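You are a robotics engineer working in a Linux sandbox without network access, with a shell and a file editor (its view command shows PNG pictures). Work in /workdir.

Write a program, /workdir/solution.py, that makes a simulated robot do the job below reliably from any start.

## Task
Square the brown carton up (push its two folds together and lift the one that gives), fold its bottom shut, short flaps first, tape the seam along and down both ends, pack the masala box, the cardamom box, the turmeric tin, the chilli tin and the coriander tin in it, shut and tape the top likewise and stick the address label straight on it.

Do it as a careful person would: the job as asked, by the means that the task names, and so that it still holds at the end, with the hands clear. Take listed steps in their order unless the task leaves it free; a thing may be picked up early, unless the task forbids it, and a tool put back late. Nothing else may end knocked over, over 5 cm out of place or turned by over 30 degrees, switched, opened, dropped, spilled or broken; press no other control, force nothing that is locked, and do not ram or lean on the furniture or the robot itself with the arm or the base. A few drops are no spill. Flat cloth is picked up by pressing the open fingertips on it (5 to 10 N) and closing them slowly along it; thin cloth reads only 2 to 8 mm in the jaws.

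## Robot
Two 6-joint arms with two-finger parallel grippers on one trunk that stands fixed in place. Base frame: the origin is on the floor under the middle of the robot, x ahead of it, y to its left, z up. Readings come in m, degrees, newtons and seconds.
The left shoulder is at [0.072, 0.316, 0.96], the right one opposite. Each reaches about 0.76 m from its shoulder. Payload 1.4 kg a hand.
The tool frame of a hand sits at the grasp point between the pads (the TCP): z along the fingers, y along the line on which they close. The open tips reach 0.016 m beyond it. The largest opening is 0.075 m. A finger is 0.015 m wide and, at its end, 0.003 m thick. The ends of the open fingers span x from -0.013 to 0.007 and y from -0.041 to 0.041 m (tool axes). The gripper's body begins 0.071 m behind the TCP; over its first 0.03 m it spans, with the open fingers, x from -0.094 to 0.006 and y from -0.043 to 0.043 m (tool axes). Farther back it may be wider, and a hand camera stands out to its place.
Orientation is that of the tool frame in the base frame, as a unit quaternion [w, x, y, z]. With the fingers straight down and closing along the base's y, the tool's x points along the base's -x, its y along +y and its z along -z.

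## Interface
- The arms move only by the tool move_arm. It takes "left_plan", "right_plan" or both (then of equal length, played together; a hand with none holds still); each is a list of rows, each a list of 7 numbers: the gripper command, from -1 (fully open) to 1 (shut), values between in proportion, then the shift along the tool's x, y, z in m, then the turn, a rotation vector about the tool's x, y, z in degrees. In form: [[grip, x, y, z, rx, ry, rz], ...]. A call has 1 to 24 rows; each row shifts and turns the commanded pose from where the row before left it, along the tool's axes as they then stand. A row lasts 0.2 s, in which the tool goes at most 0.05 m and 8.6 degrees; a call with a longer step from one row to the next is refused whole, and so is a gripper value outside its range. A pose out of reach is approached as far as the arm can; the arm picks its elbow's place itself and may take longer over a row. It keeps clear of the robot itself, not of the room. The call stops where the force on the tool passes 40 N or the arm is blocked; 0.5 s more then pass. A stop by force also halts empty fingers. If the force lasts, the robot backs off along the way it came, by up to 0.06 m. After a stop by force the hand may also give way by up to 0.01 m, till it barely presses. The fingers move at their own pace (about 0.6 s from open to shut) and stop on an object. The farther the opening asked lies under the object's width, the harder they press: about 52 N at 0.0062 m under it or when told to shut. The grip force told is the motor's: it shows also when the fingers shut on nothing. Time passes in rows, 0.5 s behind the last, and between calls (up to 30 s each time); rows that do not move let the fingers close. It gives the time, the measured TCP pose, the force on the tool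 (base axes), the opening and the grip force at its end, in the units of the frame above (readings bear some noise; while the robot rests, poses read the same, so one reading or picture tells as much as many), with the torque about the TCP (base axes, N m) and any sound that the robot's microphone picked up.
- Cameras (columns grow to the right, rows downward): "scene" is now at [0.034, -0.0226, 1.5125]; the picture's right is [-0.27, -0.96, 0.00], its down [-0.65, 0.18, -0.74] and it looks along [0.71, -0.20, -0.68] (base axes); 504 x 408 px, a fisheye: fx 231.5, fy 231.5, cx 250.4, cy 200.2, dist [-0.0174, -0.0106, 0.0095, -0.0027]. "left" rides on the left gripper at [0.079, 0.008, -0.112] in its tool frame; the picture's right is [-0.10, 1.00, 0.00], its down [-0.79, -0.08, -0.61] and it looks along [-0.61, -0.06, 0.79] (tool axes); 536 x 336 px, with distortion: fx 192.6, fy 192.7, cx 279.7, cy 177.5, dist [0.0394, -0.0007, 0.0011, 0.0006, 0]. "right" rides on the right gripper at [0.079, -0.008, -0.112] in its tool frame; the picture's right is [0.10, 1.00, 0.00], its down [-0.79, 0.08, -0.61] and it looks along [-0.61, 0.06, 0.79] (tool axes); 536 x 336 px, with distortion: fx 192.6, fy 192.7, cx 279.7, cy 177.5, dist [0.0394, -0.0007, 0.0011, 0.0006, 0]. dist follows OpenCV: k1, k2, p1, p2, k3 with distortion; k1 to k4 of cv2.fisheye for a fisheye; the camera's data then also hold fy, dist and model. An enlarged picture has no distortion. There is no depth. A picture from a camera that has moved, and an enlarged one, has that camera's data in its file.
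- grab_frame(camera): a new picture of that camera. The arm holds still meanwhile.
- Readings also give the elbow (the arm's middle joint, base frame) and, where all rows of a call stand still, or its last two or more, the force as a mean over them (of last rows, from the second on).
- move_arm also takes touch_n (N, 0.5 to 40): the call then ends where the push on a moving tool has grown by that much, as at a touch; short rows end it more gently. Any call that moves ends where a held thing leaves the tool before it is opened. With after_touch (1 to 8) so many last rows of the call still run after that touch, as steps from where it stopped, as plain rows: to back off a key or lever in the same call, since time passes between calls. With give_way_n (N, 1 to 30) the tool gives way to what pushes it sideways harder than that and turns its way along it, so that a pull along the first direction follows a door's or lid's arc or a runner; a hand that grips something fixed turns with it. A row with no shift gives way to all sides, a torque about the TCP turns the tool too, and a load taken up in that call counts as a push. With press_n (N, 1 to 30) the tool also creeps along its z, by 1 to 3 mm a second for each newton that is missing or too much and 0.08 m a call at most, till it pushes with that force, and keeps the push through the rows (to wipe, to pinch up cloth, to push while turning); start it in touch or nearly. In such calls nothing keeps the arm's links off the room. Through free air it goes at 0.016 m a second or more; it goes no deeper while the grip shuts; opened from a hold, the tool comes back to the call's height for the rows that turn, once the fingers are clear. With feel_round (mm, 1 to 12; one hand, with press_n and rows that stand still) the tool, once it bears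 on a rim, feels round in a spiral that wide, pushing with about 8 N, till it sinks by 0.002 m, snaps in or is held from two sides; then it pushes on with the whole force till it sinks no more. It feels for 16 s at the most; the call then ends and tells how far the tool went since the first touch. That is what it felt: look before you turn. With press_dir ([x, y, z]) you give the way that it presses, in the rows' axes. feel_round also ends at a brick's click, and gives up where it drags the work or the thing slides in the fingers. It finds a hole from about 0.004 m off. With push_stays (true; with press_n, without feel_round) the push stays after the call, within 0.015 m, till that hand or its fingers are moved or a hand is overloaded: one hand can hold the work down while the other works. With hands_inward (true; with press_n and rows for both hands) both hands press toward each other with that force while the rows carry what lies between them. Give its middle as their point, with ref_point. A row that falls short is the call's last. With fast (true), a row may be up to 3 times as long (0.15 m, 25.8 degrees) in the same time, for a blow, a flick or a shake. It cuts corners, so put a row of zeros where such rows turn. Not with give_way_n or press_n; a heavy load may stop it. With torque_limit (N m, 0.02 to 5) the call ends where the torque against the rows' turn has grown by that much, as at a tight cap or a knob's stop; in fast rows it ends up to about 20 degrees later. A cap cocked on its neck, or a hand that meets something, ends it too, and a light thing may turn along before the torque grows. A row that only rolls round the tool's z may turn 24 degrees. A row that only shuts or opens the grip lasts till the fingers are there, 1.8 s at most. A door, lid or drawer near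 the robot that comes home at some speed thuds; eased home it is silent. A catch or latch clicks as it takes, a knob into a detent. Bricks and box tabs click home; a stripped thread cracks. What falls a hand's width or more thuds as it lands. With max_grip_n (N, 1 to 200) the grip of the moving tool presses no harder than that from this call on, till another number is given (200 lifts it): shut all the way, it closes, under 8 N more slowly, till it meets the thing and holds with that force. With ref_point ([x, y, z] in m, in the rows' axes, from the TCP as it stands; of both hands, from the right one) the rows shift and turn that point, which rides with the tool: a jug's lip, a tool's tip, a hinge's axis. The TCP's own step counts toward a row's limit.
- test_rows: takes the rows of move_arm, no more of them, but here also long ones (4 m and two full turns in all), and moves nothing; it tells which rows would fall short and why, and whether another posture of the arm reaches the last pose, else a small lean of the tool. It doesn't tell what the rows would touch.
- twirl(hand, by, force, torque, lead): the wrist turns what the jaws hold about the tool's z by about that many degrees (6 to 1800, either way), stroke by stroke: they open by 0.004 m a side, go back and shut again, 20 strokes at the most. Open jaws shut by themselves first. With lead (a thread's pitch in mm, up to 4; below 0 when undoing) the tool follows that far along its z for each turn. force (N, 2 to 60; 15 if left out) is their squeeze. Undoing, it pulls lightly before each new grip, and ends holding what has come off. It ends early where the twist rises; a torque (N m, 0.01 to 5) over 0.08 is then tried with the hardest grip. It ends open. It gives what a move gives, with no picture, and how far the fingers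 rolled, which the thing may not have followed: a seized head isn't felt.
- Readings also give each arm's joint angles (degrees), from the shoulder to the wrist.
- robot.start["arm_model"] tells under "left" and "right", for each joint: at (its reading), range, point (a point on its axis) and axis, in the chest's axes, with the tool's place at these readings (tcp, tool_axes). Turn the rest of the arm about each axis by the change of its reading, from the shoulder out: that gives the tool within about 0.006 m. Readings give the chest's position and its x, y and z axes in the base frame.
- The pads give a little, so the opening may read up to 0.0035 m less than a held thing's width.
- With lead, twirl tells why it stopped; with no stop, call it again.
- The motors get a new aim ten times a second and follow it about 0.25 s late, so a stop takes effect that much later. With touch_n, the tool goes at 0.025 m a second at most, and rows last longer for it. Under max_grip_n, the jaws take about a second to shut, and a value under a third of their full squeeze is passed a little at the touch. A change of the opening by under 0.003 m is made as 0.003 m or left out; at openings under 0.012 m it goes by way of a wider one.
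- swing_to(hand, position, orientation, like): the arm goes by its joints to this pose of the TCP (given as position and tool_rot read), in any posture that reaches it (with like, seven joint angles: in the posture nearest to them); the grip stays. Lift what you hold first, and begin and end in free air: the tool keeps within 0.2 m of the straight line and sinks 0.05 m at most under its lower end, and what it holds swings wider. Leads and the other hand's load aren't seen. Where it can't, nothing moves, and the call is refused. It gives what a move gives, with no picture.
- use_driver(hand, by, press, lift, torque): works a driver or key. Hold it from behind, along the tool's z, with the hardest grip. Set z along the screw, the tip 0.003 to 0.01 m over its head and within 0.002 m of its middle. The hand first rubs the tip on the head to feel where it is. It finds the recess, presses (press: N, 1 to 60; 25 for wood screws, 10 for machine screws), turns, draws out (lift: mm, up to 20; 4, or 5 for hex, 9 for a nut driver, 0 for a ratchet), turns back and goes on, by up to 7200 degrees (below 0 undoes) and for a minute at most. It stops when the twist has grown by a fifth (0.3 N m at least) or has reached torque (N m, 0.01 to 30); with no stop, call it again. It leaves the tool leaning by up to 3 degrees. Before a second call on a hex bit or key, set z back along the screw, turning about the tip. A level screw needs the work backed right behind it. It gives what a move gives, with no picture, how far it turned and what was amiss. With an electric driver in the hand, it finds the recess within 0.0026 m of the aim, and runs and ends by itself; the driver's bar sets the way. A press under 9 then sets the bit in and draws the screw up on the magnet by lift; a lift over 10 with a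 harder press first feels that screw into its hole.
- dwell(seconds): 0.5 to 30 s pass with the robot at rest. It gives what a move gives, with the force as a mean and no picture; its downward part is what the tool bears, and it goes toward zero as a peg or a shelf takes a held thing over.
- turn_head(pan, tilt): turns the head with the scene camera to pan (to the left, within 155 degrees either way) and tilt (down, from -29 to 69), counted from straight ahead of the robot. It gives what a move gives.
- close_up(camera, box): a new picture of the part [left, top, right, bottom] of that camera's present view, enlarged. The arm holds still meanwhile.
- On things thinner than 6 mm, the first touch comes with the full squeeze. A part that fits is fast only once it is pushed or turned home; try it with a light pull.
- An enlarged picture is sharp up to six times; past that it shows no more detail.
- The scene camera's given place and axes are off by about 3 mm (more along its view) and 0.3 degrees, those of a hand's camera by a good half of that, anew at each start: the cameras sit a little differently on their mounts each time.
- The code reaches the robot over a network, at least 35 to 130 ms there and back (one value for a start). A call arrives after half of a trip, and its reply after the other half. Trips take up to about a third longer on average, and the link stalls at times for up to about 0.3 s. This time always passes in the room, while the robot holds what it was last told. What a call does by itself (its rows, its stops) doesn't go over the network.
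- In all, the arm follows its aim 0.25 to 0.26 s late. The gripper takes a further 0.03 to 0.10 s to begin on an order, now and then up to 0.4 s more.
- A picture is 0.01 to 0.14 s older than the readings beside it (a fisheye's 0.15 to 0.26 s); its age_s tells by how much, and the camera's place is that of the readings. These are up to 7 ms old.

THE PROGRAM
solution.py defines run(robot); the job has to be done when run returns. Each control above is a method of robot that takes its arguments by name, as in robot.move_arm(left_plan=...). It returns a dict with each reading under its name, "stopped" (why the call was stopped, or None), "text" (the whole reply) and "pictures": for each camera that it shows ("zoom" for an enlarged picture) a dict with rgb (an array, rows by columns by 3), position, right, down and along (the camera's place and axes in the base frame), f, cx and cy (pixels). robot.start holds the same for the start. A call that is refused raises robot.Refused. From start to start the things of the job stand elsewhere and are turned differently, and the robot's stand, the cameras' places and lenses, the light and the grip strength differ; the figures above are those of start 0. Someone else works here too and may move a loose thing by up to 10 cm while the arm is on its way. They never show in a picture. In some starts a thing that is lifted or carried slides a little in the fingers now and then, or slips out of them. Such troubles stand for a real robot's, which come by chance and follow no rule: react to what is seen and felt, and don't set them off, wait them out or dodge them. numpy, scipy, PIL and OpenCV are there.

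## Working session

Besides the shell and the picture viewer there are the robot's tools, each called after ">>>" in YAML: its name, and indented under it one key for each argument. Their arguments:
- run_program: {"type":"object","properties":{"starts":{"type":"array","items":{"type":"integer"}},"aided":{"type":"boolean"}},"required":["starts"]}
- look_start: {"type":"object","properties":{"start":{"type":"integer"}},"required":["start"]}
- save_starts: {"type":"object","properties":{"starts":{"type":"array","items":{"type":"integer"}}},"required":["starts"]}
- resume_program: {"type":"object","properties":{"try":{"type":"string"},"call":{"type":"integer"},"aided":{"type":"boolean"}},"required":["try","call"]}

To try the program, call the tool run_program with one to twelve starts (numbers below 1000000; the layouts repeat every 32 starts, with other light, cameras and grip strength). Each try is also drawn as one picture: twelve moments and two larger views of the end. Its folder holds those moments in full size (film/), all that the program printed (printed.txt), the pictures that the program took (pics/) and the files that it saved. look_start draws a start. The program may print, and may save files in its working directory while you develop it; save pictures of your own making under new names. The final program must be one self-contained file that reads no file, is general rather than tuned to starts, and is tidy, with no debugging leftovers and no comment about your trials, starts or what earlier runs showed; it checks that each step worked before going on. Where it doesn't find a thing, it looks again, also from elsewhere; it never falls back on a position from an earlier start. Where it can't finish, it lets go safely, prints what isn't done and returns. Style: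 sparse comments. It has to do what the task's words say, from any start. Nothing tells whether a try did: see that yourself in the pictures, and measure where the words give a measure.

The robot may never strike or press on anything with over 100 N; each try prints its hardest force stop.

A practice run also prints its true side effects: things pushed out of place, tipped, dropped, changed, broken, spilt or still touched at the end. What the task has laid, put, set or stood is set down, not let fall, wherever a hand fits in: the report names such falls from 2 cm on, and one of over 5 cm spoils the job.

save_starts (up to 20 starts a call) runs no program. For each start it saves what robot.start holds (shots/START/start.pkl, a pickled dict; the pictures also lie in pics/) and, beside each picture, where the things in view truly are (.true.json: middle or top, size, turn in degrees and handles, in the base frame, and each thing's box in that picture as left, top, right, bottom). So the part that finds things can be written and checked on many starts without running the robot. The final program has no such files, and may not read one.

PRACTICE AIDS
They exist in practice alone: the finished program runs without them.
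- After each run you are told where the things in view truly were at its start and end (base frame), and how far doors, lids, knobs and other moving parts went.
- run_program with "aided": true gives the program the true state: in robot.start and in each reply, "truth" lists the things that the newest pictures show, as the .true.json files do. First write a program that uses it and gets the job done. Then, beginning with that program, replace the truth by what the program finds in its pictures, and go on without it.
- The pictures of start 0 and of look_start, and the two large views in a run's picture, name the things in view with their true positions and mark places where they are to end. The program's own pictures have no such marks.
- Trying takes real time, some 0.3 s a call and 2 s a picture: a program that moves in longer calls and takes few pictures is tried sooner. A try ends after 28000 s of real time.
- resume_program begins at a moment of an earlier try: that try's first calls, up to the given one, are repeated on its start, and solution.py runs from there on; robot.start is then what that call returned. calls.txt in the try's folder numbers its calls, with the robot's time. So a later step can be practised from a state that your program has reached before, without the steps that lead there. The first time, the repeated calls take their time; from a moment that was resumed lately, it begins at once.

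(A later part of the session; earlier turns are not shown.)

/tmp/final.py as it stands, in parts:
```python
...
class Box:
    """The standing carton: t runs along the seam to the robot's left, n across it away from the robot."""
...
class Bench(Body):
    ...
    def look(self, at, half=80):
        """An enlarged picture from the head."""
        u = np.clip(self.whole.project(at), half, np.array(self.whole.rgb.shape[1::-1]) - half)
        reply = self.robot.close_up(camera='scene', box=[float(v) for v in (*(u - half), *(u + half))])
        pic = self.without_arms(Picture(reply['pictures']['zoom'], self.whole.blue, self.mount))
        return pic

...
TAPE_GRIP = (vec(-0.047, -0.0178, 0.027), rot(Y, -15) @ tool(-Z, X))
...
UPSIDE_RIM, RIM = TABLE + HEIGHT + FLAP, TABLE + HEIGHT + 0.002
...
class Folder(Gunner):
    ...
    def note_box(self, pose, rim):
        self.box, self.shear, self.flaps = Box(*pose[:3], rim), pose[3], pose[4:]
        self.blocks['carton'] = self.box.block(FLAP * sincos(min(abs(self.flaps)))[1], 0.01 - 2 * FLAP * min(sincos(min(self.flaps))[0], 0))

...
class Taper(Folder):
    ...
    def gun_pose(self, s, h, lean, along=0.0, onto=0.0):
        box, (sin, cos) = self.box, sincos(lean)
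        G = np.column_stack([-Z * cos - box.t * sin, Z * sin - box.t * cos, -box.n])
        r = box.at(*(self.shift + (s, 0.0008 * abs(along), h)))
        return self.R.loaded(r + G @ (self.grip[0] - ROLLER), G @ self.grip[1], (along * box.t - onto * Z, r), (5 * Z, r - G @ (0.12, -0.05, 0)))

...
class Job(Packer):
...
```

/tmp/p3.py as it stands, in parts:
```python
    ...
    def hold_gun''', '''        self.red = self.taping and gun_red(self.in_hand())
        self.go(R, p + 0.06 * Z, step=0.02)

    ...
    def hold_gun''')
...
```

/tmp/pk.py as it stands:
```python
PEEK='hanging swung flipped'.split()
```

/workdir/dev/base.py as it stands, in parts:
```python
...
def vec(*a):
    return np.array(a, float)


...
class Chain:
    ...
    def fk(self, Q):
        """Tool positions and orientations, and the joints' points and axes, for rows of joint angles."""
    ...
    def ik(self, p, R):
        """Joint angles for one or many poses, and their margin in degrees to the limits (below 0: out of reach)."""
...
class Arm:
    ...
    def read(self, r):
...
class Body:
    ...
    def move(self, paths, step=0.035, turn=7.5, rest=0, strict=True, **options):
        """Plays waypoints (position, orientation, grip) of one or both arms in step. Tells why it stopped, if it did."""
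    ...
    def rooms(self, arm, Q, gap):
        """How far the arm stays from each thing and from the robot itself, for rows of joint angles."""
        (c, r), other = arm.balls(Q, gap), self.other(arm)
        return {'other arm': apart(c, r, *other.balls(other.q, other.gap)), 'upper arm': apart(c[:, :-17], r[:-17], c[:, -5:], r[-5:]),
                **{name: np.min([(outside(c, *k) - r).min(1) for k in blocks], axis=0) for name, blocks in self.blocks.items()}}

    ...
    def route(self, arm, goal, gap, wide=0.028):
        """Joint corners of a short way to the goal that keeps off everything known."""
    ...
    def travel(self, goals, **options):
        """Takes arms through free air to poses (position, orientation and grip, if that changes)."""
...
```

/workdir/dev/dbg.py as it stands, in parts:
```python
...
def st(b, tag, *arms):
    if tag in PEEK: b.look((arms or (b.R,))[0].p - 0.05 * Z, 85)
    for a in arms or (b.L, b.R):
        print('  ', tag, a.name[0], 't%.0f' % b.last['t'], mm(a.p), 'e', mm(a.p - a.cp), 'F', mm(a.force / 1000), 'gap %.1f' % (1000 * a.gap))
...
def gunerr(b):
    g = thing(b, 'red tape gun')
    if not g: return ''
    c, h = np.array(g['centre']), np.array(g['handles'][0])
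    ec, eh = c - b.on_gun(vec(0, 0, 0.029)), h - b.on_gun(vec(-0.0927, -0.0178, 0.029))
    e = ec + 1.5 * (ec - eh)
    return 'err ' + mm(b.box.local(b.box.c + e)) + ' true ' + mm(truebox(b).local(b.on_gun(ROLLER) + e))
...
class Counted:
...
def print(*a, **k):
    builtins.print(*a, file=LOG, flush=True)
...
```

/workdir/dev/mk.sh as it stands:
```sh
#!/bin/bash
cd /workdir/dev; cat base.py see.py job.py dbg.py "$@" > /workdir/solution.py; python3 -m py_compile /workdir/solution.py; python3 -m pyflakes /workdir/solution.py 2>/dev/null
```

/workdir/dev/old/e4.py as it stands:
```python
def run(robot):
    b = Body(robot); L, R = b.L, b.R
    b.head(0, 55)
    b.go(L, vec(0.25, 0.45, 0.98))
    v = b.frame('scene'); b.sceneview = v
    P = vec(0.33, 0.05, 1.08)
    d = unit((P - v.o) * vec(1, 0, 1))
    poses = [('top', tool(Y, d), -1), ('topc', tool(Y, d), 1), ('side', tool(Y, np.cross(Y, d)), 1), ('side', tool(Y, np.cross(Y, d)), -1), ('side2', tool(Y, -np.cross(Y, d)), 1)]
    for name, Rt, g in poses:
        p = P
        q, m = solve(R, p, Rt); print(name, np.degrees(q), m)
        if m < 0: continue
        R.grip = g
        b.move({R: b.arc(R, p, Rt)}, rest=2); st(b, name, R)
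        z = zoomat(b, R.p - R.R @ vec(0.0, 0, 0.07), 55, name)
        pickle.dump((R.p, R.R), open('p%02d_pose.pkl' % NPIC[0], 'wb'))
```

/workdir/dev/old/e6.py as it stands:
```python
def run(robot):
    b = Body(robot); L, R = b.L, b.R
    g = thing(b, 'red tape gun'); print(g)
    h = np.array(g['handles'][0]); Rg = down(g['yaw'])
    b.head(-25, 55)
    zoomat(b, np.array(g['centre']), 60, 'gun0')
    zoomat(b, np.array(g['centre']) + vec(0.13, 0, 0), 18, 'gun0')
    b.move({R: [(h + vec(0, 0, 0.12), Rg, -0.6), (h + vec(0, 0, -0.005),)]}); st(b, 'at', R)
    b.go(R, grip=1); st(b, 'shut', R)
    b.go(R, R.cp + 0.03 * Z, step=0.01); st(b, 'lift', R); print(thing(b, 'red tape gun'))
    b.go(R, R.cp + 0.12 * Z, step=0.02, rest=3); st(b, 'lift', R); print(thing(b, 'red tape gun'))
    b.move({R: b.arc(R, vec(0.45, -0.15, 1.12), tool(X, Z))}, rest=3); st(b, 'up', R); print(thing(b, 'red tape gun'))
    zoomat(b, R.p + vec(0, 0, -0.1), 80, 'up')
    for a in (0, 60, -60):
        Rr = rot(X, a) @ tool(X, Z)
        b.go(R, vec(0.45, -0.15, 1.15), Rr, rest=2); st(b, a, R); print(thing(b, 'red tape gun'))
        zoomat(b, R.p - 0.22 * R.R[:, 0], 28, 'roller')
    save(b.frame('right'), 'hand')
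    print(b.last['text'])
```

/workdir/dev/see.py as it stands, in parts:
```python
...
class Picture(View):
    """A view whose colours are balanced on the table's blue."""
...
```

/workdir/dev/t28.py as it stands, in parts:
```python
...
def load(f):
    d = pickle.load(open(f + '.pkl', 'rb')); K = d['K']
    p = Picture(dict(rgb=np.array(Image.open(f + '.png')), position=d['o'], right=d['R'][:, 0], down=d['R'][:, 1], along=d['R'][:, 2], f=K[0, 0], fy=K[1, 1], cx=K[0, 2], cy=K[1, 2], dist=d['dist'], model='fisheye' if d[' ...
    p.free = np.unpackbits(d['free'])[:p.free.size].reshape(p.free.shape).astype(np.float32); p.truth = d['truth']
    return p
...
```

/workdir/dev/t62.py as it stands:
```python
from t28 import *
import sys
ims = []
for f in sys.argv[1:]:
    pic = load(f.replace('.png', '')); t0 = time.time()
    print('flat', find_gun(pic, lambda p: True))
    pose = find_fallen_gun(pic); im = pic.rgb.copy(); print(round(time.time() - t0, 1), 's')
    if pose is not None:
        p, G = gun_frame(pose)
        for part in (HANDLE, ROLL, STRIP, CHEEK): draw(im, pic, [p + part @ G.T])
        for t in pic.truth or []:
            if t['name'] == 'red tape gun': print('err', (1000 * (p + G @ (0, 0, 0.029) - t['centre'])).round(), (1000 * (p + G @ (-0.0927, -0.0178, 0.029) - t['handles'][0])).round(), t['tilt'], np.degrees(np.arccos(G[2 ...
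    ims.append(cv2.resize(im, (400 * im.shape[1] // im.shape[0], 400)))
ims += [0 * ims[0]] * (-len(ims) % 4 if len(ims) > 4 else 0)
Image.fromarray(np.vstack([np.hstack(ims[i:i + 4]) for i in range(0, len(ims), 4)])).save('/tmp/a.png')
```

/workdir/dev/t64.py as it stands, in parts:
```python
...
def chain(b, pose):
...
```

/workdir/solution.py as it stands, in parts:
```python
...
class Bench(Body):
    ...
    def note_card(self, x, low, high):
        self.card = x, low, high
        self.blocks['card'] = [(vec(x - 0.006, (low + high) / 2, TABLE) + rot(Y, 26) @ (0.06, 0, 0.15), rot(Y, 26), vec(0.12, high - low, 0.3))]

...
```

```bash
cd /workdir/runs; grep -l "left the tool" */log.txt | wc -l; for f in $(grep -l "left the tool" 09*/log.txt 10*/log.txt); do echo "## $f"; grep -B2 "STOP.*left the tool" $f | cut -c1-110; done | head -120
```

```text
26
## 094_start67/log.txt
hover masala box 20 2 5 0
   grip l t722 419,579,768 e -1,1,0 F 0,-1,1 gap 47.1
   [t=724.5] STOP stopped in row 1 (left hand): the held thing left the tool
--
raised [0. 0.]
   [t=1042.3] heard: thud
   [t=1042.3] STOP stopped in row 7 (right hand): the held thing left the tool
## 096_start96/log.txt
short [array([ 0.063, -0.014, -0.024]), array([-0.068, -0.013, -0.026])]
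   T: brown carton 488,90,866/148/90 lbf=65 rbf=66
   [t=407.5] STOP stopped in row 6 (right hand): the held thing left the tool
--
hover chilli tin 4 0 5 0
   grip l t1131 339,359,767 e 0,-1,-1 F -1,0,1 gap 52.4
   [t=1133.8] STOP stopped in row 4 (left hand): the held thing left the tool
## 096_start97/log.txt
short [array([ 0.062, -0.012, -0.027]), array([-0.066, -0.013, -0.027])]
   T: brown carton 487,92,866/148/90 lbf=68 rbf=65
   [t=437.1] STOP stopped in row 5 (right hand): the held thing left the tool
## 096_start98/log.txt
   hung r t262 456,14,1017 e 16,4,12 F -5,-3,3 gap 1.8
   T: bbf=6 brown carton 401,111,858/-112/74 bw=122 lw=58 rw=58
   [t=264.3] STOP stopped in row 5 (right hand): the held thing left the tool
--
   T: bbf=4 brown carton 470,98,869/154/90 lbf=172
   T: brown carton 478,96,866/154/90 lbf=95 rbf=60
   [t=511.3] STOP stopped in row 6 (right hand): the held thing left the tool
## 096_start99/log.txt
short [array([ 0.055, -0.014, -0.018]), array([-0.064, -0.014, -0.027])]
   T: brown carton 480,83,866/149/90 lbf=65 rbf=54
   [t=368.5] STOP stopped in row 6 (right hand): the held thing left the tool
--
   T: brown carton 472,80,866/153/90 lbf=172
   T: brown carton 479,82,866/149/90 lbf=116 rbf=54
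   [t=383.1] STOP stopped in row 6 (right hand): the held thing left the tool
## 098_start100/log.txt
hover coriander tin 16 2 5 0
   grip l t1216 490,331,768 e 2,-1,0 F -2,0,1 gap 52.5
   [t=1218.4] STOP stopped in row 1 (left hand): the held thing left the tool
## 098_start101/log.txt
   T: brown carton 466,76,873/154/90 lbf=172
   T: brown carton 468,76,866/155/90 lbf=119 rbf=51
   [t=440.9] STOP stopped in row 6 (right hand): the held thing left the tool
## 098_start102/log.txt
   T: brown carton 462,79,870/157/90 bw=94 lbf=172 lw=86
   T: bbf=-3 brown carton 460,82,866/158/90 lbf=121 rbf=65
   [t=442.3] STOP stopped in row 6 (right hand): the held thing left the tool
## 099_start101/log.txt
   T: brown carton 471,81,873/150/90 lbf=172
   T: brown carton 482,76,866/153/90 lbf=109
   [t=440.1] STOP stopped in row 6 (right hand): the held thing left the tool
## 102_start101/log.txt
UPSET nip (1,) stopped in row 9 (right hand): the force on the tool passed its limit at 47 N (the readings are
seen box 440,26 159,0,90,90,-3,2 err -2,-3 0.9 90
   [t=504.7] STOP stopped in row 6 (right hand): the held thing left the tool
--
seen box 452,34 156,0,90,90,-5,5 err -6,-4 0.3 90
AGAIN moved nip
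   [t=536.9] STOP stopped in row 6 (right hand): the held thing left the tool
## 104_start100/log.txt
   soft r t26 363,-434,817 e 3,-1,2 F -4,0,4 gap 14.3
   label r t27 368,-434,830 e 8,-2,6 F -2,0,1 gap 1.3
   [t=29.6] STOP stopped in row 8 (right hand): the held thing left the tool
## 104_start107/log.txt
label hover 8,-2,-5
   settled r t43 412,-549,820 e 0,1,1 F 0,1,2 gap 45.4
   [t=45.0] STOP stopped in row 1 (right hand): the held thing left the tool
--
   soft r t85 416,-552,823 e 3,-1,3 F -4,-4,5 gap 13.0
   label r t87 419,-551,832 e 5,0,4 F -2,-3,4 gap 1.9
   [t=89.5] STOP stopped in row 7 (right hand): the held thing left the tool
## 107_start105/log.txt
hover chilli tin 0 -2 2 0
   grip l t25 394,303,769 e -1,1,1 F -1,0,2 gap 52.3
   [t=27.6] STOP stopped in row 3 (left hand): the held thing left the tool
## 107_start106/log.txt
hover cardamom box 0 -6 8 2
   grip l t41 445,223,770 e 1,-1,2 F -2,1,1 gap 46.8
   [t=42.4] STOP stopped in row 2 (left hand): the held thing left the tool
--
hover coriander tin 20 -6 6 0
   grip l t1463 604,322,766 e 2,2,-2 F 1,0,2 gap 51.8
   [t=1466.1] STOP stopped in row 2 (left hand): the held thing left the tool
## 107_start107/log.txt
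   T: bbf=-3 brown carton 481,85,866/149/90 lbf=58 rbf=60
seen box 440,20 149,2,44,50,-1,-4 err 0,-1 0.5 90
   [t=431.7] STOP stopped in row 5 (right hand): the held thing left the tool
--
label hover 7,-1,-6
label hover 7,-3,-4
   [t=1380.4] STOP stopped in row 1 (right hand): the held thing left the tool
--
label hover 5,-1,-5
label hover 7,-1,-4
   [t=1400.0] STOP stopped in row 1 (right hand): the held thing left the tool
## 108_start105/log.txt
   T: bbf=-6 brown carton 484,85,866/152/90 lbf=60 rbf=62
seen box 447,16 152,1,42,50,-2,-5 err 1,-2 0.1 90
   [t=611.3] STOP stopped in row 6 (right hand): the held thing left the tool
--
raised [0. 0.]
   [t=860.3] heard: thud
   [t=860.3] STOP stopped in row 6 (right hand): the held thing left the tool
## 108_start106/log.txt
gun hover (array([-2., -0.,  0.]), np.float64(2.5))
   gun r t278 305,-351,766 e 0,0,0 F -3,1,1 gap 21.8
   [t=279.5] STOP stopped in row 3 (right hand): the held thing left the tool
--
   T: bbf=-4 brown carton 482,81,866/150/90 lbf=58 rbf=62
seen box 445,13 151,1,39,50,-2,-4 err 2,-2 0.6 90
   [t=583.2] STOP stopped in row 5 (right hand): the held thing left the tool
## 108_start109/log.txt
   T: brown carton 472,78,866/154/90 lbf=62 rbf=58
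seen box 433,9 154,5,51,50,-2,-1 err 0,-3 0.4 90
   [t=554.7] STOP stopped in row 6 (right hand): the held thing left the tool
```

```bash
cd /workdir/runs; grep -B16 -A4 "t=860.3\] STOP" 108_start105/log.txt | cut -c1-200; echo; grep -B14 -A4 "t=1042.3\] STOP" 094_start67/log.txt | cut -c1-200; grep -n " 8[3-6][0-9]\.[0-9]" 108_start105/calls.txt | cut -c1-220 | tail; grep "^table" 108_start105/log.txt 094_start67/log.txt
```

```text
   shut r t773 438,-16,929 e 12,14,16 F 4,-1,13 gap 0.0
   T: bbf=90 brown carton 481,79,866/158/90 fbf=90 ftf=-5 lbf=98 rbf=98
seen box 460,11 155,0,90,90,48,75 err -1,0 0.1 90
== shut_bottom @266 t=800 cpu=240
gun hover (array([ 3., -0.,  1.]), np.float64(0.6))
   gun r t817 337,-223,765 e 2,-1,-2 F 0,1,3 gap 21.8
same grip 0.98
roll -60,25 0 at -67,2,28 F -1,-1,-2 err 2,3,5 true -64,-155,-132 
   [t=832.5] STOP stopped in row 14 (right hand): the force on the tool changed by as much as was asked
touch 4 err 3,0,6 true -66,-146,-165
roll -60,40 0 at -61,4,41 F 0,0,-7 err 3,-3,5 true -58,-159,-119 
sight -1,-4,4 0.92 err 3,-3,5 true -58,-159,-119
   pin l t854 390,43,936 e 10,-9,14 F -4,3,24 gap 74.1
seen box 458,14 155,0,90,90,90,90 err -2,2 -0.4 90
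raised [0. 0.]
   [t=860.3] heard: thud
   [t=860.3] STOP stopped in row 6 (right hand): the held thing left the tool
UPSET lay_tape stopped in row 6 (right hand): the held thing left the tool; the commanded pose is now the measured one
seen box 461,12 155,0,90,90,90,90 err 1,0 1.0 90
raised [0.58 0.7 ]
taped [-0.39  0.06  0.05  0.09 -0.05  0.05 -0.02] -0.01

seen box 445,26 145,0,90,90,46,44 err -1,-2 -0.2 90
== shut_top @485 t=997 cpu=31
gun hover (array([ 0., -1.,  0.]), np.float64(0.3))
   gun r t1010 339,-208,766 e -1,0,-1 F -2,-1,2 gap 21.7
grip [-2. -2.] 1.8 12764 12907
roll -60,25 0 at -60,6,30 F -1,-1,-1 err 3,-2,-5 true -57,-158,-66 
   [t=1023.6] STOP stopped in row 13 (right hand): the force on the tool changed by as much as was asked
touch -4 err 4,2,-3 true -66,-142,-91
roll -60,40 0 at -66,5,44 F 1,0,-7 err 2,-1,-5 true -63,-158,-51 
sight 3,0,-4 0.97 err 4,-2,-5 true -61,-159,-51
   pin l t1039 380,66,858 e 20,-20,15 F -3,2,23 gap 74.4
seen box 445,25 145,0,90,90,90,90 err 0,-2 0.2 90
raised [0. 0.]
   [t=1042.3] heard: thud
   [t=1042.3] STOP stopped in row 7 (right hand): the held thing left the tool
UPSET lay_tape stopped in row 7 (right hand): the held thing left the tool; the commanded pose is now the measured one
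seen box 447,26 145,0,90,90,90,90 err 2,-3 0.2 90
raised [0.23 0.93]
taped [ 0.03  0.04 -0.05 -0.12  0.06  0.03  0.02] -0.0
283:283 847.0 s move_arm
284:284 848.0 s move_arm
285:285 848.9 s move_arm
286:286 849.9 s move_arm
287:287 852.8 s move_arm
288:288 854.0 s move_arm
289:289 854.0 s close_up
290:290 860.3 s move_arm
291:291 861.3 s move_arm
292:292 862.7 s move_arm
108_start105/log.txt:table 0.193 [-0.696  0.704] [ 0.64  -0.284  0.16 ] [-4.9 -2.3 -1.9  2.6 -1.8 -2.5]
```

```bash
cd /workdir/runs; grep -h "same grip" */log.txt | sort | uniq -c; grep -B3 "^grip" */log.txt | cut -c1-150 | head -60
```

```text
      2 same grip 0.7
      1 same grip 0.71
      1 same grip 0.72
      1 same grip 0.73
      1 same grip 0.78
      2 same grip 0.79
      3 same grip 0.81
      5 same grip 0.82
      3 same grip 0.83
      1 same grip 0.84
      2 same grip 0.85
      1 same grip 0.86
      3 same grip 0.88
      2 same grip 0.9
      2 same grip 0.91
      1 same grip 0.92
      2 same grip 0.93
      1 same grip 0.94
      7 same grip 0.95
     16 same grip 0.96
     14 same grip 0.97
     10 same grip 0.98
092_start67/log.txt-resumed after shut_bottom 0.0011
092_start67/log.txt-gun hover (array([ 1., -2.,  0.]), np.float64(0.6))
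092_start67/log.txt-   gun r t449 338,-206,765 e -2,1,-2 F 0,-1,3 gap 21.7
092_start67/log.txt:grip [ 0. -3.] -26.0 0.69
092_start67/log.txt-UPSET lay_tape the tape gun has slid in the fingers
092_start67/log.txt:grip [-6.  9.] 4.5 0.7
092_start67/log.txt-   TIGHT route right [-0.028 -0.028 -0.009] lay_gun
092_start67/log.txt:grip [0. 1.] 4.5 0.74
092_start67/log.txt:grip [0. 1.] -0.8 0.71
--
092_start67/log.txt-gun move [  0.382  -0.257 296.175] [  0.375  -0.24  -65.   ] 0 1.0 1.0
092_start67/log.txt-gun hover (array([-1.,  0.,  0.]), np.float64(0.1))
092_start67/log.txt-   gun r t494 330,-189,767 e 1,0,1 F -3,-1,2 gap 21.7
092_start67/log.txt:grip [-1. 13.] 2.1 0.9
092_start67/log.txt:grip [  1. -13.] 8.2 0.8
092_start67/log.txt:grip [0. 8.] -8.4 0.9
092_start67/log.txt-   laid r t502 323,-171,775 e 0,-1,2 F 0,0,-1 gap 21.7
092_start67/log.txt-gun hover (array([ 2., -2.,  0.]), np.float64(0.2))
092_start67/log.txt-   gun r t522 335,-208,766 e 1,0,-1 F 1,1,3 gap 21.7
092_start67/log.txt:grip [-8. 23.] 20.0 0.78
092_start67/log.txt-UPSET lay_tape the tape gun has slid in the fingers
092_start67/log.txt:grip [1. 1.] -0.4 0.79
092_start67/log.txt:grip [0. 6.] 4.7 0.8
--
092_start67/log.txt-gun move [  0.357  -0.248 295.825] [  0.375  -0.24  -65.   ] 0 1.0 1.0
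092_start67/log.txt-gun hover (array([1., 1., 0.]), np.float64(0.3))
092_start67/log.txt-   gun r t562 307,-178,768 e 3,1,2 F -2,-1,1 gap 21.7
092_start67/log.txt:grip [1. 3.] 15.0 0.9
092_start67/log.txt:grip [ 0. -3.] -5.1 0.85
092_start67/log.txt:grip [-1.  0.] -0.6 0.84
092_start67/log.txt-   laid r t569 324,-175,769 e 2,-5,4 F -2,-4,14 gap 21.7
092_start67/log.txt-gun hover (array([ 1., -2.,  0.]), np.float64(-0.2))
092_start67/log.txt-   gun r t591 341,-210,768 e 1,0,1 F -2,-1,2 gap 21.7
092_start67/log.txt:grip [-6. 21.] 16.0 0.78
092_start67/log.txt-UPSET lay_tape the tape gun has slid in the fingers
092_start67/log.txt:grip [0. 3.] 1.8 0.78
092_start67/log.txt:grip [ 2. 11.] 8.4 0.76
092_start67/log.txt:grip [ 1. -1.] -3.1 0.81
--
092_start67/log.txt-gun move [  0.36   -0.239 296.25 ] [  0.375  -0.24  -65.   ] 0 1.0 1.0
092_start67/log.txt-gun hover (array([2., 2., 0.]), np.float64(-0.3))
092_start67/log.txt-   gun r t631 309,-172,767 e 2,-1,1 F -1,0,4 gap 21.7
092_start67/log.txt:grip [ 2. 15.] 3.7 0.91
092_start67/log.txt:grip [-2. -7.] -4.2 0.83
092_start67/log.txt-   laid r t637 324,-168,774 e 1,2,1 F 0,0,-2 gap 21.7
092_start67/log.txt-gun hover (array([ 1., -1.,  0.]), np.float64(0.8))
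092_start67/log.txt-   gun r t658 338,-202,770 e 2,0,3 F -2,-1,3 gap 21.7
092_start67/log.txt:grip [-5. 31.] 21.2 0.8
092_start67/log.txt-UPSET lay_tape the tape gun has slid in the fingers
092_start67/log.txt:grip [ 0. -1.] -1.0 0.79
092_start67/log.txt:grip [0. 4.] 4.5 0.8
--
093_start67/log.txt-resumed after shut_bottom 0.0011
093_start67/log.txt-gun hover (array([ 2., -2.,  1.]), np.float64(0.0))
093_start67/log.txt-   gun r t450 338,-207,767 e -2,0,0 F 0,0,3 gap 21.7
093_start67/log.txt:grip [-1. -5.] -2.0 11665 11970
--
093_start67/log.txt-   pin l t479 384,59,932 e 15,-12,13 F -4,1,21 gap 74.4
093_start67/log.txt-seen box 446,19 150,0,90,90,90,90 err -6,3 -0.5 90
093_start67/log.txt-raised [0. 0.]
```

```bash
cd /workdir/dev; cat > e5.py <<'EOF'
def run(robot):
    b = Job(robot); b.robot = Counted(robot)
    _, name, d, arms, n = pickle.load(open('/workdir/runs/108_start105/mark_266_shut_bottom.pkl', 'rb'))
    w = Picture.__new__(Picture); w.__dict__.update(d['whole']); d['whole'] = w; d['box'] = Box(*d['box']); b.__dict__.update(d); b.note_card(*b.card)
    b.note_box(vec(0.458, 0.014, 155, 0, 90, 90, 90, 90), UPSIDE_RIM); del b.blocks['gun']; b.hold_gun(TAPE_GRIP); b.shift = vec(0.001, 0.004, -0.004)
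    R = b.R; R.grip = 1
    b.look(vec(0.5, -0.1, 0.85), 80)
    way = b.route(R, R.chain.ik(*b.gun_pose(-0.15, 0.02, 0))[0], R.gap)
    Q = np.vstack([np.linspace(u, v, 2 + int(np.abs(v - u).max() / 0.17))[1:] for u, v in zip(way, way[1:])])
    for q in Q:
        p, Rm = (v[0] for v in R.chain.fk(q[None])[:2])
        try: b.move({R: [(p, Rm)]}, step=0.045, turn=8.4)
        except Upset: break
        b.look(vec(0.5, -0.1, 0.85), 80)
        st(b, 'at', R); print(gunerr(b), {k: v.round(3) for k, v in b.rooms(R, q, R.gap).items() if v < 0.04})
EOF
./mk.sh e5.py
```

```text
(no output)
```

>>> resume_program:
  try: "108_start105"
  call: 289
  aided: true

```text
start 105: the program ran to its end; ended at 870 s after 21 calls; force stops 0; side effects: spice carton back bottom is still touched; spice carton front bottom is still touched; tape gun is still touched; picture: runs/114_start105/film.png
truly, at the start (base frame, m): brown carton middle [0.349, 0.067, 0.742], turned -60.0 degrees; masala box middle [0.557, 0.134, 0.758], turned -92.0 degrees; brown carton inside top [0.31, 0.045, 0.818], turned -60.0 degrees; cardamom box middle [0.511, 0.26, 0.758], turned 78.0 degrees; turmeric tin middle [0.226, 0.338, 0.76], turned 32.0 degrees; chilli tin middle [0.391, 0.3, 0.76], turned 45.0 degrees; coriander tin middle [0.252, 0.466, 0.76], turned -110.0 degrees; address label middle [0.325, -0.476, 0.815], turned -81.0 degrees; label feeder middle [0.351, -0.472, 0.777], turned -81.0 degrees; red tape gun middle [0.388, -0.281, 0.769], turned 2.0 degrees; brown carton left top flap middle [0.405, 0.14, 0.748], turned to 0.0 degrees (shut 90.0, open 0.0); brown carton left wall middle [0.332, 0.098, 0.748], turned to 2.0 degrees (shut 90.0, open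 0.0); brown carton front top flap middle [0.426, 0.111, 0.742], turned to 0.0 degrees (shut 90.0, open 0.0); brown carton left bottom flap middle [0.258, 0.056, 0.748], turned to 0.0 degrees (shut 90.0, open 0.0); brown carton front bottom flap middle [0.272, 0.023, 0.742], turned to 0.0 degrees (shut 90.0, open 0.0); brown carton right bottom flap middle [0.366, -0.136, 0.744], turned to -0.0 degrees (shut 90.0, open 0.0)
truly, at the end (base frame, m): brown carton middle [0.492, 0.079, 0.866], turned 155.0 degrees; masala box middle [0.458, 0.53, 0.758], turned -151.0 degrees; brown carton inside top [0.459, 0.01, 0.911], turned 155.0 degrees; cardamom box middle [0.506, 0.434, 0.758], turned 17.0 degrees; turmeric tin middle [0.226, 0.338, 0.76], turned 32.0 degrees; chilli tin middle [0.385, 0.418, 0.76], turned 65.0 degrees; coriander tin middle [0.252, 0.466, 0.76], turned -110.0 degrees; brown carton right bottom flap middle [0.389, 0.042, 0.908], turned to 97.5 degrees (shut 90.0, open 0.0); red tape gun middle [0.637, -0.063, 1.106], turned 14.0 degrees; brown carton right wall middle [0.355, 0.06, 0.866], turned to 87.4 degrees (shut 90.0, open 0.0); brown carton back bottom flap middle [0.437, -0.022, 0.917], turned to 90.5 degrees (shut 90.0, open 0.0); brown carton front bottom flap middle [0.476, 0.045, 0.917], turned to 90.0 degrees (shut 90.0, open 0.0); brown carton back wall middle [0.42, -0.056, 0.866], turned to 92.6 degrees (shut 90.0, open 0.0); brown carton left bottom flap middle [0.524, -0.019, 0.908], turned to 97.8 degrees (shut 90.0, open 0.0); brown carton right top flap middle [0.355, 0.06, 0.782], turned to 0.0 degrees (shut 90.0, open 0.0); brown carton front top flap middle [0.493, 0.08, 0.778], turned to -1.0 degrees (shut 90.0, open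 0.0)
truly, parts that move: brown carton left top flap turns from 90 (shut) to 0 (open) degrees: 0 at the start, 0 to 0 on the way, -0 at the end; brown carton left wall turns from 90 (shut) to 0 (open) degrees: 2 at the start, 2 to 135 on the way, 87.4 at the end; brown carton front top flap turns from 90 (shut) to 0 (open) degrees: 0 at the start, -5.1 to 1.9 on the way, -1 at the end; brown carton left bottom flap turns from 90 (shut) to 0 (open) degrees: 0 at the start, 0 to 172 on the way, 97.8 at the end; brown carton front bottom flap turns from 90 (shut) to 0 (open) degrees: 0 at the start, -4.5 to 90.5 on the way, 90 at the end; brown carton right bottom flap turns from 90 (shut) to 0 (open) degrees: -0 at the start, -1.7 to 172 on the way, 97.5 at the end; brown carton back bottom flap turns from 90 (shut) to 0 (open) degrees: 0 at the start, -23.3 to 90.5 on the way, 90.5 at the end; brown carton back wall turns from 90 (shut) to 0 (open) degrees: 178 at the start, 45 to 178 on the way, 92.6 at the end
```

```bash
cd /workdir; ./lg1 114 105 . 90
```

```text
seen box 458,14 155,0,90,90,90,90 err -3,2 0.0 90
 at r t860 512,-172,1001 e 1,-2,7 F -6,0,-5 gap 21.8
err 2,-2,5 true -93,-150,-102 {'trunk': ([0.027]), 'carton': ([0.038])}
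 at r t861 544,-172,1017 e 3,-2,13 F -4,0,-5 gap 21.8
err 3,0,-1 true -126,-137,-92 {'trunk': ([0.027]), 'carton': ([0.032])}
 at r t862 571,-170,1030 e 2,1,16 F -5,0,-6 gap 21.8
err 2,-2,0 true -149,-130,-77 {'trunk': ([0.027]), 'carton': ([0.037])}
 at r t863 594,-169,1039 e 0,1,15 F -6,0,-6 gap 21.8
err 1,0,0 true -171,-120,-68 {'trunk': ([0.027])}
 at r t864 608,-150,1055 e 0,0,15 F -7,0,-6 gap 21.8
err 3,2,-1 true -175,-94,-53 {'trunk': ([0.027])}
 at r t865 616,-128,1070 e -4,2,13 F -8,-1,-8 gap 21.8
err 2,1,0 true -174,-70,-38 {'trunk': ([0.027]), 'card': ([0.039])}
 at r t866 623,-107,1086 e -5,1,14 F -5,0,-5 gap 21.8
err 3,3,-1 true -175,-43,-23 {'trunk': ([0.027]), 'card': ([0.036])}
 at r t867 629,-87,1102 e -4,-1,16 F -9,0,-7 gap 21.8
err 4,2,-1 true -175,-20,-8 {'trunk': ([0.027]), 'card': ([0.035])}
 at r t868 629,-65,1114 e -6,-1,15 F -9,-2,-8 gap 21.8
err 4,2,-1 true -167,4,5 {'trunk': ([0.027]), 'card': ([0.038])}
 at r t870 621,-54,1149 e -10,0,5 F -6,-1,-7 gap 21.8
err 1,4,1 true -155,21,41 {'trunk': ([0.027])}
```

```bash
cd /workdir/dev; ls -la old | tail -12; ls /workdir/runs/108_start105 | grep -v "^p[0-9]\|mark" ; grep -n "def route" -A12 old/base_c13a.py; grep -n "'card'\] =" old/job_c13a.py
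```

```text
-rw-r--r-- 1 agent agent  1550 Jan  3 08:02 t21.py
-rw-r--r-- 1 agent agent   827 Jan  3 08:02 t22.py
-rw-r--r-- 1 agent agent  1207 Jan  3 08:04 t23.py
-rw-r--r-- 1 agent agent  1218 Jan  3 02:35 t3.py
-rw-r--r-- 1 agent agent  1155 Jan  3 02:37 t4.py
-rw-r--r-- 1 agent agent   543 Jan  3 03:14 t5.py
-rw-r--r-- 1 agent agent   854 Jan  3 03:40 t6.py
-rw-r--r-- 1 agent agent  1112 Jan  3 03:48 t7.py
-rw-r--r-- 1 agent agent   541 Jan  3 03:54 t8.py
-rw-r--r-- 1 agent agent  1092 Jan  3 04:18 t9.py
-rw-r--r-- 1 agent agent  1074 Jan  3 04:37 tapelib.py
-rw-r--r-- 1 agent agent  2105 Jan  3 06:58 truthsee.py
calls.txt
film.png
log.txt
printed.txt
solution.py
279:    def route(self, arm, goal, gap, wide=0.028):
280-        """Joint corners of a short way to the goal that keeps off everything known."""
281-        ends = np.array([arm.q, goal])
282-        tight = self.room(arm, ends, gap) - 0.004
283-        tips = arm.chain.fk(ends)[0]
284-
285-        def lack(way):
286-            Q = np.vstack([np.linspace(a, b, 2 + int(np.abs(b - a).max() / 0.07)) for a, b in zip(way, way[1:])])
287-            near = np.linalg.norm(arm.chain.fk(Q)[0][:, None] - tips, axis=2)
288-            return (np.minimum(wide, (tight + 0.2 * near).min(1)) - self.room(arm, Q, gap)).max()
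289-
290-        def cost(way):
291-            return 400 * max(lack(way), 0) + sum(np.linalg.norm((b - a) * SWEEP) for a, b in zip(way, way[1:]))
159:        self.blocks['card'] = [(vec(x, (low + high) / 2, TABLE) + rot(Y, 20) @ (0.06, 0, 0.15), rot(Y, 20), vec(0.12, high - low, 0.3))]
```

```bash
cd /workdir/dev; python3 - <<'EOF'
s=open('e5.py').read()
s=s[:s.index("    b.look(vec(0.5")]+'''    far, side = b.gun_pose(-0.15, 0.02, 0), (R.p, R.R)
    for k in range(6):
        for pose in (far, side):
            try: b.travel({R: pose})
            except Upset: st(b, 'lost', R); b.look(vec(0.5, -0.1, 0.85), 80); return
            print(gunerr(b))
'''
open('e6.py','w').write(s)
EOF
./mk.sh e6.py
```

```text
(no output)
```

>>> resume_program:
  try: "108_start105"
  call: 289
  aided: true

```text
start 105: the program ran to its end; ended at 936 s after 12 calls; force stops 0; side effects: spice carton back bottom is still touched; spice carton front bottom is still touched; tape gun is still touched; picture: runs/115_start105/film.png
truly, at the start (base frame, m): brown carton middle [0.349, 0.067, 0.742], turned -60.0 degrees; masala box middle [0.557, 0.134, 0.758], turned -92.0 degrees; brown carton inside top [0.31, 0.045, 0.818], turned -60.0 degrees; cardamom box middle [0.511, 0.26, 0.758], turned 78.0 degrees; turmeric tin middle [0.226, 0.338, 0.76], turned 32.0 degrees; chilli tin middle [0.391, 0.3, 0.76], turned 45.0 degrees; coriander tin middle [0.252, 0.466, 0.76], turned -110.0 degrees; address label middle [0.325, -0.476, 0.815], turned -81.0 degrees; label feeder middle [0.351, -0.472, 0.777], turned -81.0 degrees; red tape gun middle [0.388, -0.281, 0.769], turned 2.0 degrees; brown carton left top flap middle [0.405, 0.14, 0.748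], turned to 0.0 degrees (shut 90.0, open 0.0); brown carton left wall middle [0.332, 0.098, 0.748], turned to 2.0 degrees (shut 90.0, open 0.0); brown carton front top flap middle [0.426, 0.111, 0.742], turned to 0.0 degrees (shut 90.0, open 0.0); brown carton left bottom flap middle [0.258, 0.056, 0.748], turned to 0.0 degrees (shut 90.0, open 0.0); brown carton front bottom flap middle [0.272, 0.023, 0.742], turned to 0.0 degrees (shut 90.0, open 0.0); brown carton right bottom flap middle [0.366, -0.136, 0.744], turned to -0.0 degrees (shut 90.0, open 0.0)
truly, at the end (base frame, m): brown carton middle [0.492, 0.079, 0.866], turned 155.0 degrees; brown carton inside top [0.459, 0.009, 0.911], turned 155.0 degrees; cardamom box middle [0.506, 0.434, 0.758], turned 17.0 degrees; turmeric tin middle [0.226, 0.338, 0.76], turned 32.0 degrees; chilli tin middle [0.385, 0.418, 0.76], turned 65.0 degrees; coriander tin middle [0.252, 0.466, 0.76], turned -110.0 degrees; address label middle [0.325, -0.476, 0.815], turned -81.0 degrees; brown carton right bottom flap middle [0.389, 0.041, 0.908], turned to 97.5 degrees (shut 90.0, open 0.0); red tape gun middle [0.49, -0.184, 0.94], turned 34.0 degrees; brown carton right wall middle [0.355, 0.059, 0.866], turned to 87.4 degrees (shut 90.0, open 0.0); brown carton back bottom flap middle [0.437, -0.023, 0.917], turned to 90.5 degrees (shut 90.0, open 0.0); brown carton front bottom flap middle [0.476, 0.044, 0.917], turned to 90.5 degrees (shut 90.0, open 0.0); brown carton back wall middle [0.42, -0.057, 0.866], turned to 92.6 degrees (shut 90.0, open 0.0); brown carton left bottom flap middle [0.524, -0.02, 0.908], turned to 97.8 degrees (shut 90.0, open 0.0); brown carton right top flap middle [0.355, 0.059, 0.781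], turned to 0.0 degrees (shut 90.0, open 0.0); brown carton back top flap middle [0.421, -0.056, 0.778], turned to 2.7 degrees (shut 90.0, open 0.0)
truly, parts that move: brown carton left top flap turns from 90 (shut) to 0 (open) degrees: 0 at the start, 0 to 0 on the way, 0 at the end; brown carton left wall turns from 90 (shut) to 0 (open) degrees: 2 at the start, 2 to 2 on the way, 2 at the end; brown carton front top flap turns from 90 (shut) to 0 (open) degrees: 0 at the start, 0 to 0 on the way, 0 at the end; brown carton left bottom flap turns from 90 (shut) to 0 (open) degrees: 0 at the start, 0 to 97.8 on the way, 97.8 at the end; brown carton front bottom flap turns from 90 (shut) to 0 (open) degrees: 0 at the start, 0 to 90.5 on the way, 90.5 at the end; brown carton right bottom flap turns from 90 (shut) to 0 (open) degrees: -0 at the start, -0 to 97.5 on the way, 97.5 at the end; brown carton right wall turns from 90 (shut) to 0 (open) degrees: 87.4 at the start, 87.4 to 87.4 on the way, 87.4 at the end; brown carton back bottom flap turns from 90 (shut) to 0 (open) degrees: 90.5 at the start, 90.5 to 90.5 on the way, 90.5 at the end
```

```bash
cd /workdir; ./lg1 115 105 . 90
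```

```text
seen box 458,14 155,0,90,90,90,90 err -3,2 0.0 90
err 2,0,5 true -164,19,51
err 3,-3,5 true -67,-164,-118
err 3,-1,4 true -155,21,55
err 5,1,6 true -54,-162,-122
err 7,1,2 true -144,21,48
err 4,1,5 true -62,-164,-120
err 4,-1,4 true -151,21,55
err 3,1,5 true -58,-159,-121
err 5,-1,5 true -157,18,53
err 4,2,3 true -61,-153,-118
err 4,1,3 true -152,24,49
err 2,0,6 true -60,-161,-119
```

```bash
cd /workdir/dev; (cat /workdir/runs/108_start105/solution.py; sed 's/; b.note_card(\*b.card)//; s/range(6)/range(2)/' e6.py) > /workdir/solution.py
```

```text
(no output)
```

>>> resume_program:
  try: "108_start105"
  call: 289
  aided: true

```text
start 105: the program ran to its end; ended at 881 s after 4 calls; force stops 0; side effects: spice carton back bottom is still touched; spice carton front bottom is still touched; tape gun is still touched; picture: runs/116_start105/film.png
truly, at the start (base frame, m): brown carton middle [0.349, 0.067, 0.742], turned -60.0 degrees; masala box middle [0.557, 0.134, 0.758], turned -92.0 degrees; brown carton inside top [0.31, 0.045, 0.818], turned -60.0 degrees; cardamom box middle [0.511, 0.26, 0.758], turned 78.0 degrees; turmeric tin middle [0.226, 0.338, 0.76], turned 32.0 degrees; chilli tin middle [0.391, 0.3, 0.76], turned 45.0 degrees; coriander tin middle [0.252, 0.466, 0.76], turned -110.0 degrees; address label middle [0.325, -0.476, 0.815], turned -81.0 degrees; label feeder middle [0.351, -0.472, 0.777], turned -81.0 degrees; red tape gun middle [0.388, -0.281, 0.769], turned 2.0 degrees; brown carton left top flap middle [0.405, 0.14, 0.748], turned to 0.0 degrees (shut 90.0, open 0.0); brown carton left wall middle [0.332, 0.098, 0.748], turned to 2.0 degrees (shut 90.0, open 0.0); brown carton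 front top flap middle [0.426, 0.111, 0.742], turned to 0.0 degrees (shut 90.0, open 0.0); brown carton left bottom flap middle [0.258, 0.056, 0.748], turned to 0.0 degrees (shut 90.0, open 0.0); brown carton front bottom flap middle [0.272, 0.023, 0.742], turned to 0.0 degrees (shut 90.0, open 0.0); brown carton right bottom flap middle [0.366, -0.136, 0.744], turned to -0.0 degrees (shut 90.0, open 0.0)
truly, at the end (base frame, m): brown carton middle [0.492, 0.079, 0.866], turned 155.0 degrees; brown carton inside top [0.459, 0.01, 0.911], turned 155.0 degrees; cardamom box middle [0.506, 0.434, 0.758], turned 17.0 degrees; turmeric tin middle [0.226, 0.338, 0.76], turned 32.0 degrees; chilli tin middle [0.385, 0.418, 0.76], turned 65.0 degrees; coriander tin middle [0.252, 0.466, 0.76], turned -110.0 degrees; address label middle [0.325, -0.476, 0.815], turned -81.0 degrees; brown carton right bottom flap middle [0.389, 0.042, 0.908], turned to 97.5 degrees (shut 90.0, open 0.0); red tape gun middle [0.487, -0.184, 0.939], turned -1.0 degrees; brown carton right wall middle [0.355, 0.059, 0.866], turned to 87.4 degrees (shut 90.0, open 0.0); brown carton back bottom flap middle [0.437, -0.022, 0.917], turned to 90.5 degrees (shut 90.0, open 0.0); brown carton front bottom flap middle [0.476, 0.045, 0.917], turned to 90.1 degrees (shut 90.0, open 0.0); brown carton back wall middle [0.42, -0.057, 0.866], turned to 92.6 degrees (shut 90.0, open 0.0); brown carton left bottom flap middle [0.524, -0.019, 0.908], turned to 97.8 degrees (shut 90.0, open 0.0); brown carton right top flap middle [0.355, 0.06, 0.782], turned to 0.0 degrees (shut 90.0, open 0.0); brown carton back top flap middle [0.421, -0.055, 0.778], turned to 2.4 degrees (shut 90.0, open 0.0)
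truly, parts that move: brown carton left top flap turns from 90 (shut) to 0 (open) degrees: 0 at the start, 0 to 0 on the way, 0 at the end; brown carton left wall turns from 90 (shut) to 0 (open) degrees: 2 at the start, 2 to 2 on the way, 2 at the end; brown carton front top flap turns from 90 (shut) to 0 (open) degrees: 0 at the start, 0 to 0 on the way, 0 at the end; brown carton left bottom flap turns from 90 (shut) to 0 (open) degrees: 0 at the start, 0 to 97.8 on the way, 97.8 at the end; brown carton front bottom flap turns from 90 (shut) to 0 (open) degrees: 0 at the start, 0 to 90.1 on the way, 90.1 at the end; brown carton right bottom flap turns from 90 (shut) to 0 (open) degrees: -0 at the start, -0 to 97.5 on the way, 97.5 at the end; brown carton right wall turns from 90 (shut) to 0 (open) degrees: 87.4 at the start, 87.4 to 87.4 on the way, 87.4 at the end; brown carton back bottom flap turns from 90 (shut) to 0 (open) degrees: 90.5 at the start, 90.5 to 90.5 on the way, 90.5 at the end
```

```bash
cd /workdir; ./lg1 116 105 . 90
```

```text
seen box 458,14 155,0,90,90,90,90 err -3,2 0.0 90
err 3,-3,4 true -156,18,53
err 4,-1,4 true -62,-163,-120
err 3,-2,5 true -158,17,54
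err 5,-1,3 true -56,-165,-123
```

```bash
cd /workdir/dev; sed -i 's/    for k in ((0, 4.*/    for k in (1, 4, 0, 1, 2):/' e4.py; ./mk.sh e4.py /tmp/pk.py
```

```text
(no output)
```

>>> resume_program:
  try: "108_start109"
  call: 234
  aided: true

```text
start 109: the program ran to its end; ended at 902 s after 43 calls; force stops 0; side effects: none; picture: runs/117_start109/film.png
truly, at the start (base frame, m): brown carton middle [0.515, 0.125, 0.742], turned -90.0 degrees; masala box middle [0.437, 0.509, 0.758], turned 112.0 degrees; brown carton inside top [0.47, 0.125, 0.818], turned -90.0 degrees; cardamom box middle [0.701, 0.23, 0.758], turned 124.0 degrees; turmeric tin middle [0.415, 0.367, 0.76], turned -147.0 degrees; chilli tin middle [0.555, 0.395, 0.76], turned -81.0 degrees; coriander tin middle [0.689, 0.036, 0.76], turned -8.0 degrees; address label middle [0.505, -0.38, 0.815], turned -90.0 degrees; label feeder middle [0.531, -0.38, 0.777], turned -90.0 degrees; red tape gun middle [0.538, -0.231, 0.769], turned 2.0 degrees; brown carton right bottom flap middle [0.43, -0.06, 0.744], turned to -0.0 degrees (shut 90.0, open 0.0); brown carton back bottom flap middle [0.426, -0.025, 0.751], turned to 0.0 degrees (shut 90.0, open 0.0)
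truly, at the end (base frame, m): brown carton middle [0.451, 0.19, 0.866], turned 151.0 degrees; masala box middle [0.437, 0.509, 0.758], turned 112.0 degrees; cardamom box middle [0.701, 0.23, 0.758], turned 124.0 degrees; turmeric tin middle [0.373, 0.618, 0.76], turned -113.0 degrees; chilli tin middle [0.555, 0.395, 0.76], turned -81.0 degrees; coriander tin middle [0.689, 0.036, 0.76], turned -8.0 degrees; address label middle [0.505, -0.38, 0.815], turned -90.0 degrees
truly, parts that move: brown carton right bottom flap turns from 90 (shut) to 0 (open) degrees: -0 at the start, -0 to 97.4 on the way, 97.3 at the end; brown carton back bottom flap turns from 90 (shut) to 0 (open) degrees: 0 at the start, 0 to 46.4 on the way, 46.2 at the end; brown carton front bottom flap turns from 90 (shut) to 0 (open) degrees: 45.8 at the start, 45.6 to 45.8 on the way, 45.6 at the end; brown carton front top flap turns from 90 (shut) to 0 (open) degrees: 1.5 at the start, 1.4 to 2.5 on the way, 1.5 at the end; brown carton left bottom flap turns from 90 (shut) to 0 (open) degrees: 96.3 at the start, 96.3 to 96.3 on the way, 96.3 at the end; brown carton right wall turns from 90 (shut) to 0 (open) degrees: 87.4 at the start, 87.4 to 87.4 on the way, 87.4 at the end; brown carton right top flap turns from 90 (shut) to 0 (open) degrees: 0.3 at the start, 0.3 to 0.3 on the way, 0.3 at the end; brown carton back wall turns from 90 (shut) to 0 (open) degrees: 92.6 at the start, 92.6 to 92.6 on the way, 92.6 at the end
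```

```bash
cd /workdir; ./lg1 117 109 . 120 | grep -v "pinch\|steered"
```

```text
resumed after shut_bottom 0.0008
== drop 1
seen box [ 0.435 0.008 152. 0. 90. 90. 45.75 52.5 ]
seen box 435,4 153,0,90,90,46,52 err -5,0 1.1 90
gun hover (([-3., -2., -1.]), (-1.4))
 gun r t811 340,-198,768 e 1,0,0 F 0,-1,1 gap 21.9
 [t=832.5] heard: thud
UPSET drop dropped
seen box 438,7 152,0,90,90,45,56 err -4,1 -0.2 90
fallen [ 0.691 -0.113 174.35 -3.15 -5.25 0. ] [ 0.79 0. -0.7 ]
 T: bc 478,74,866/152/90
 T: bc 459,189,866/148/90
seen box 410,125 152,0,90,90,45,56 err -4,2 0.8 90
seen box 410,124 151,0,90,90,45,58 err -4,1 0.4 90
AGAIN the tape gun is not in its place
FAILED the tape gun has fallen out of reach
```

```bash
cd /workdir/dev; ls /workdir/runs/117_start109/*see_gun*.png; python3 t62.py $(ls /workdir/runs/117_start109/*see_gun*.png | tail -4)
```

```text
/workdir/runs/117_start109/p001_see_gun.png
/workdir/runs/117_start109/p006_see_gun.png
/workdir/runs/117_start109/p008_see_gun.png
flat [  0.373  -0.237 291.9  ]
2.8 s
flat [  0.694  -0.114 174.95 ]
fallen [  0.691  -0.113 174.35   -3.15   -5.25    0.   ] [ 0.79  0.   -0.7 ]
4.0 s
flat [  0.693  -0.114 175.95 ]
2.7 s
```

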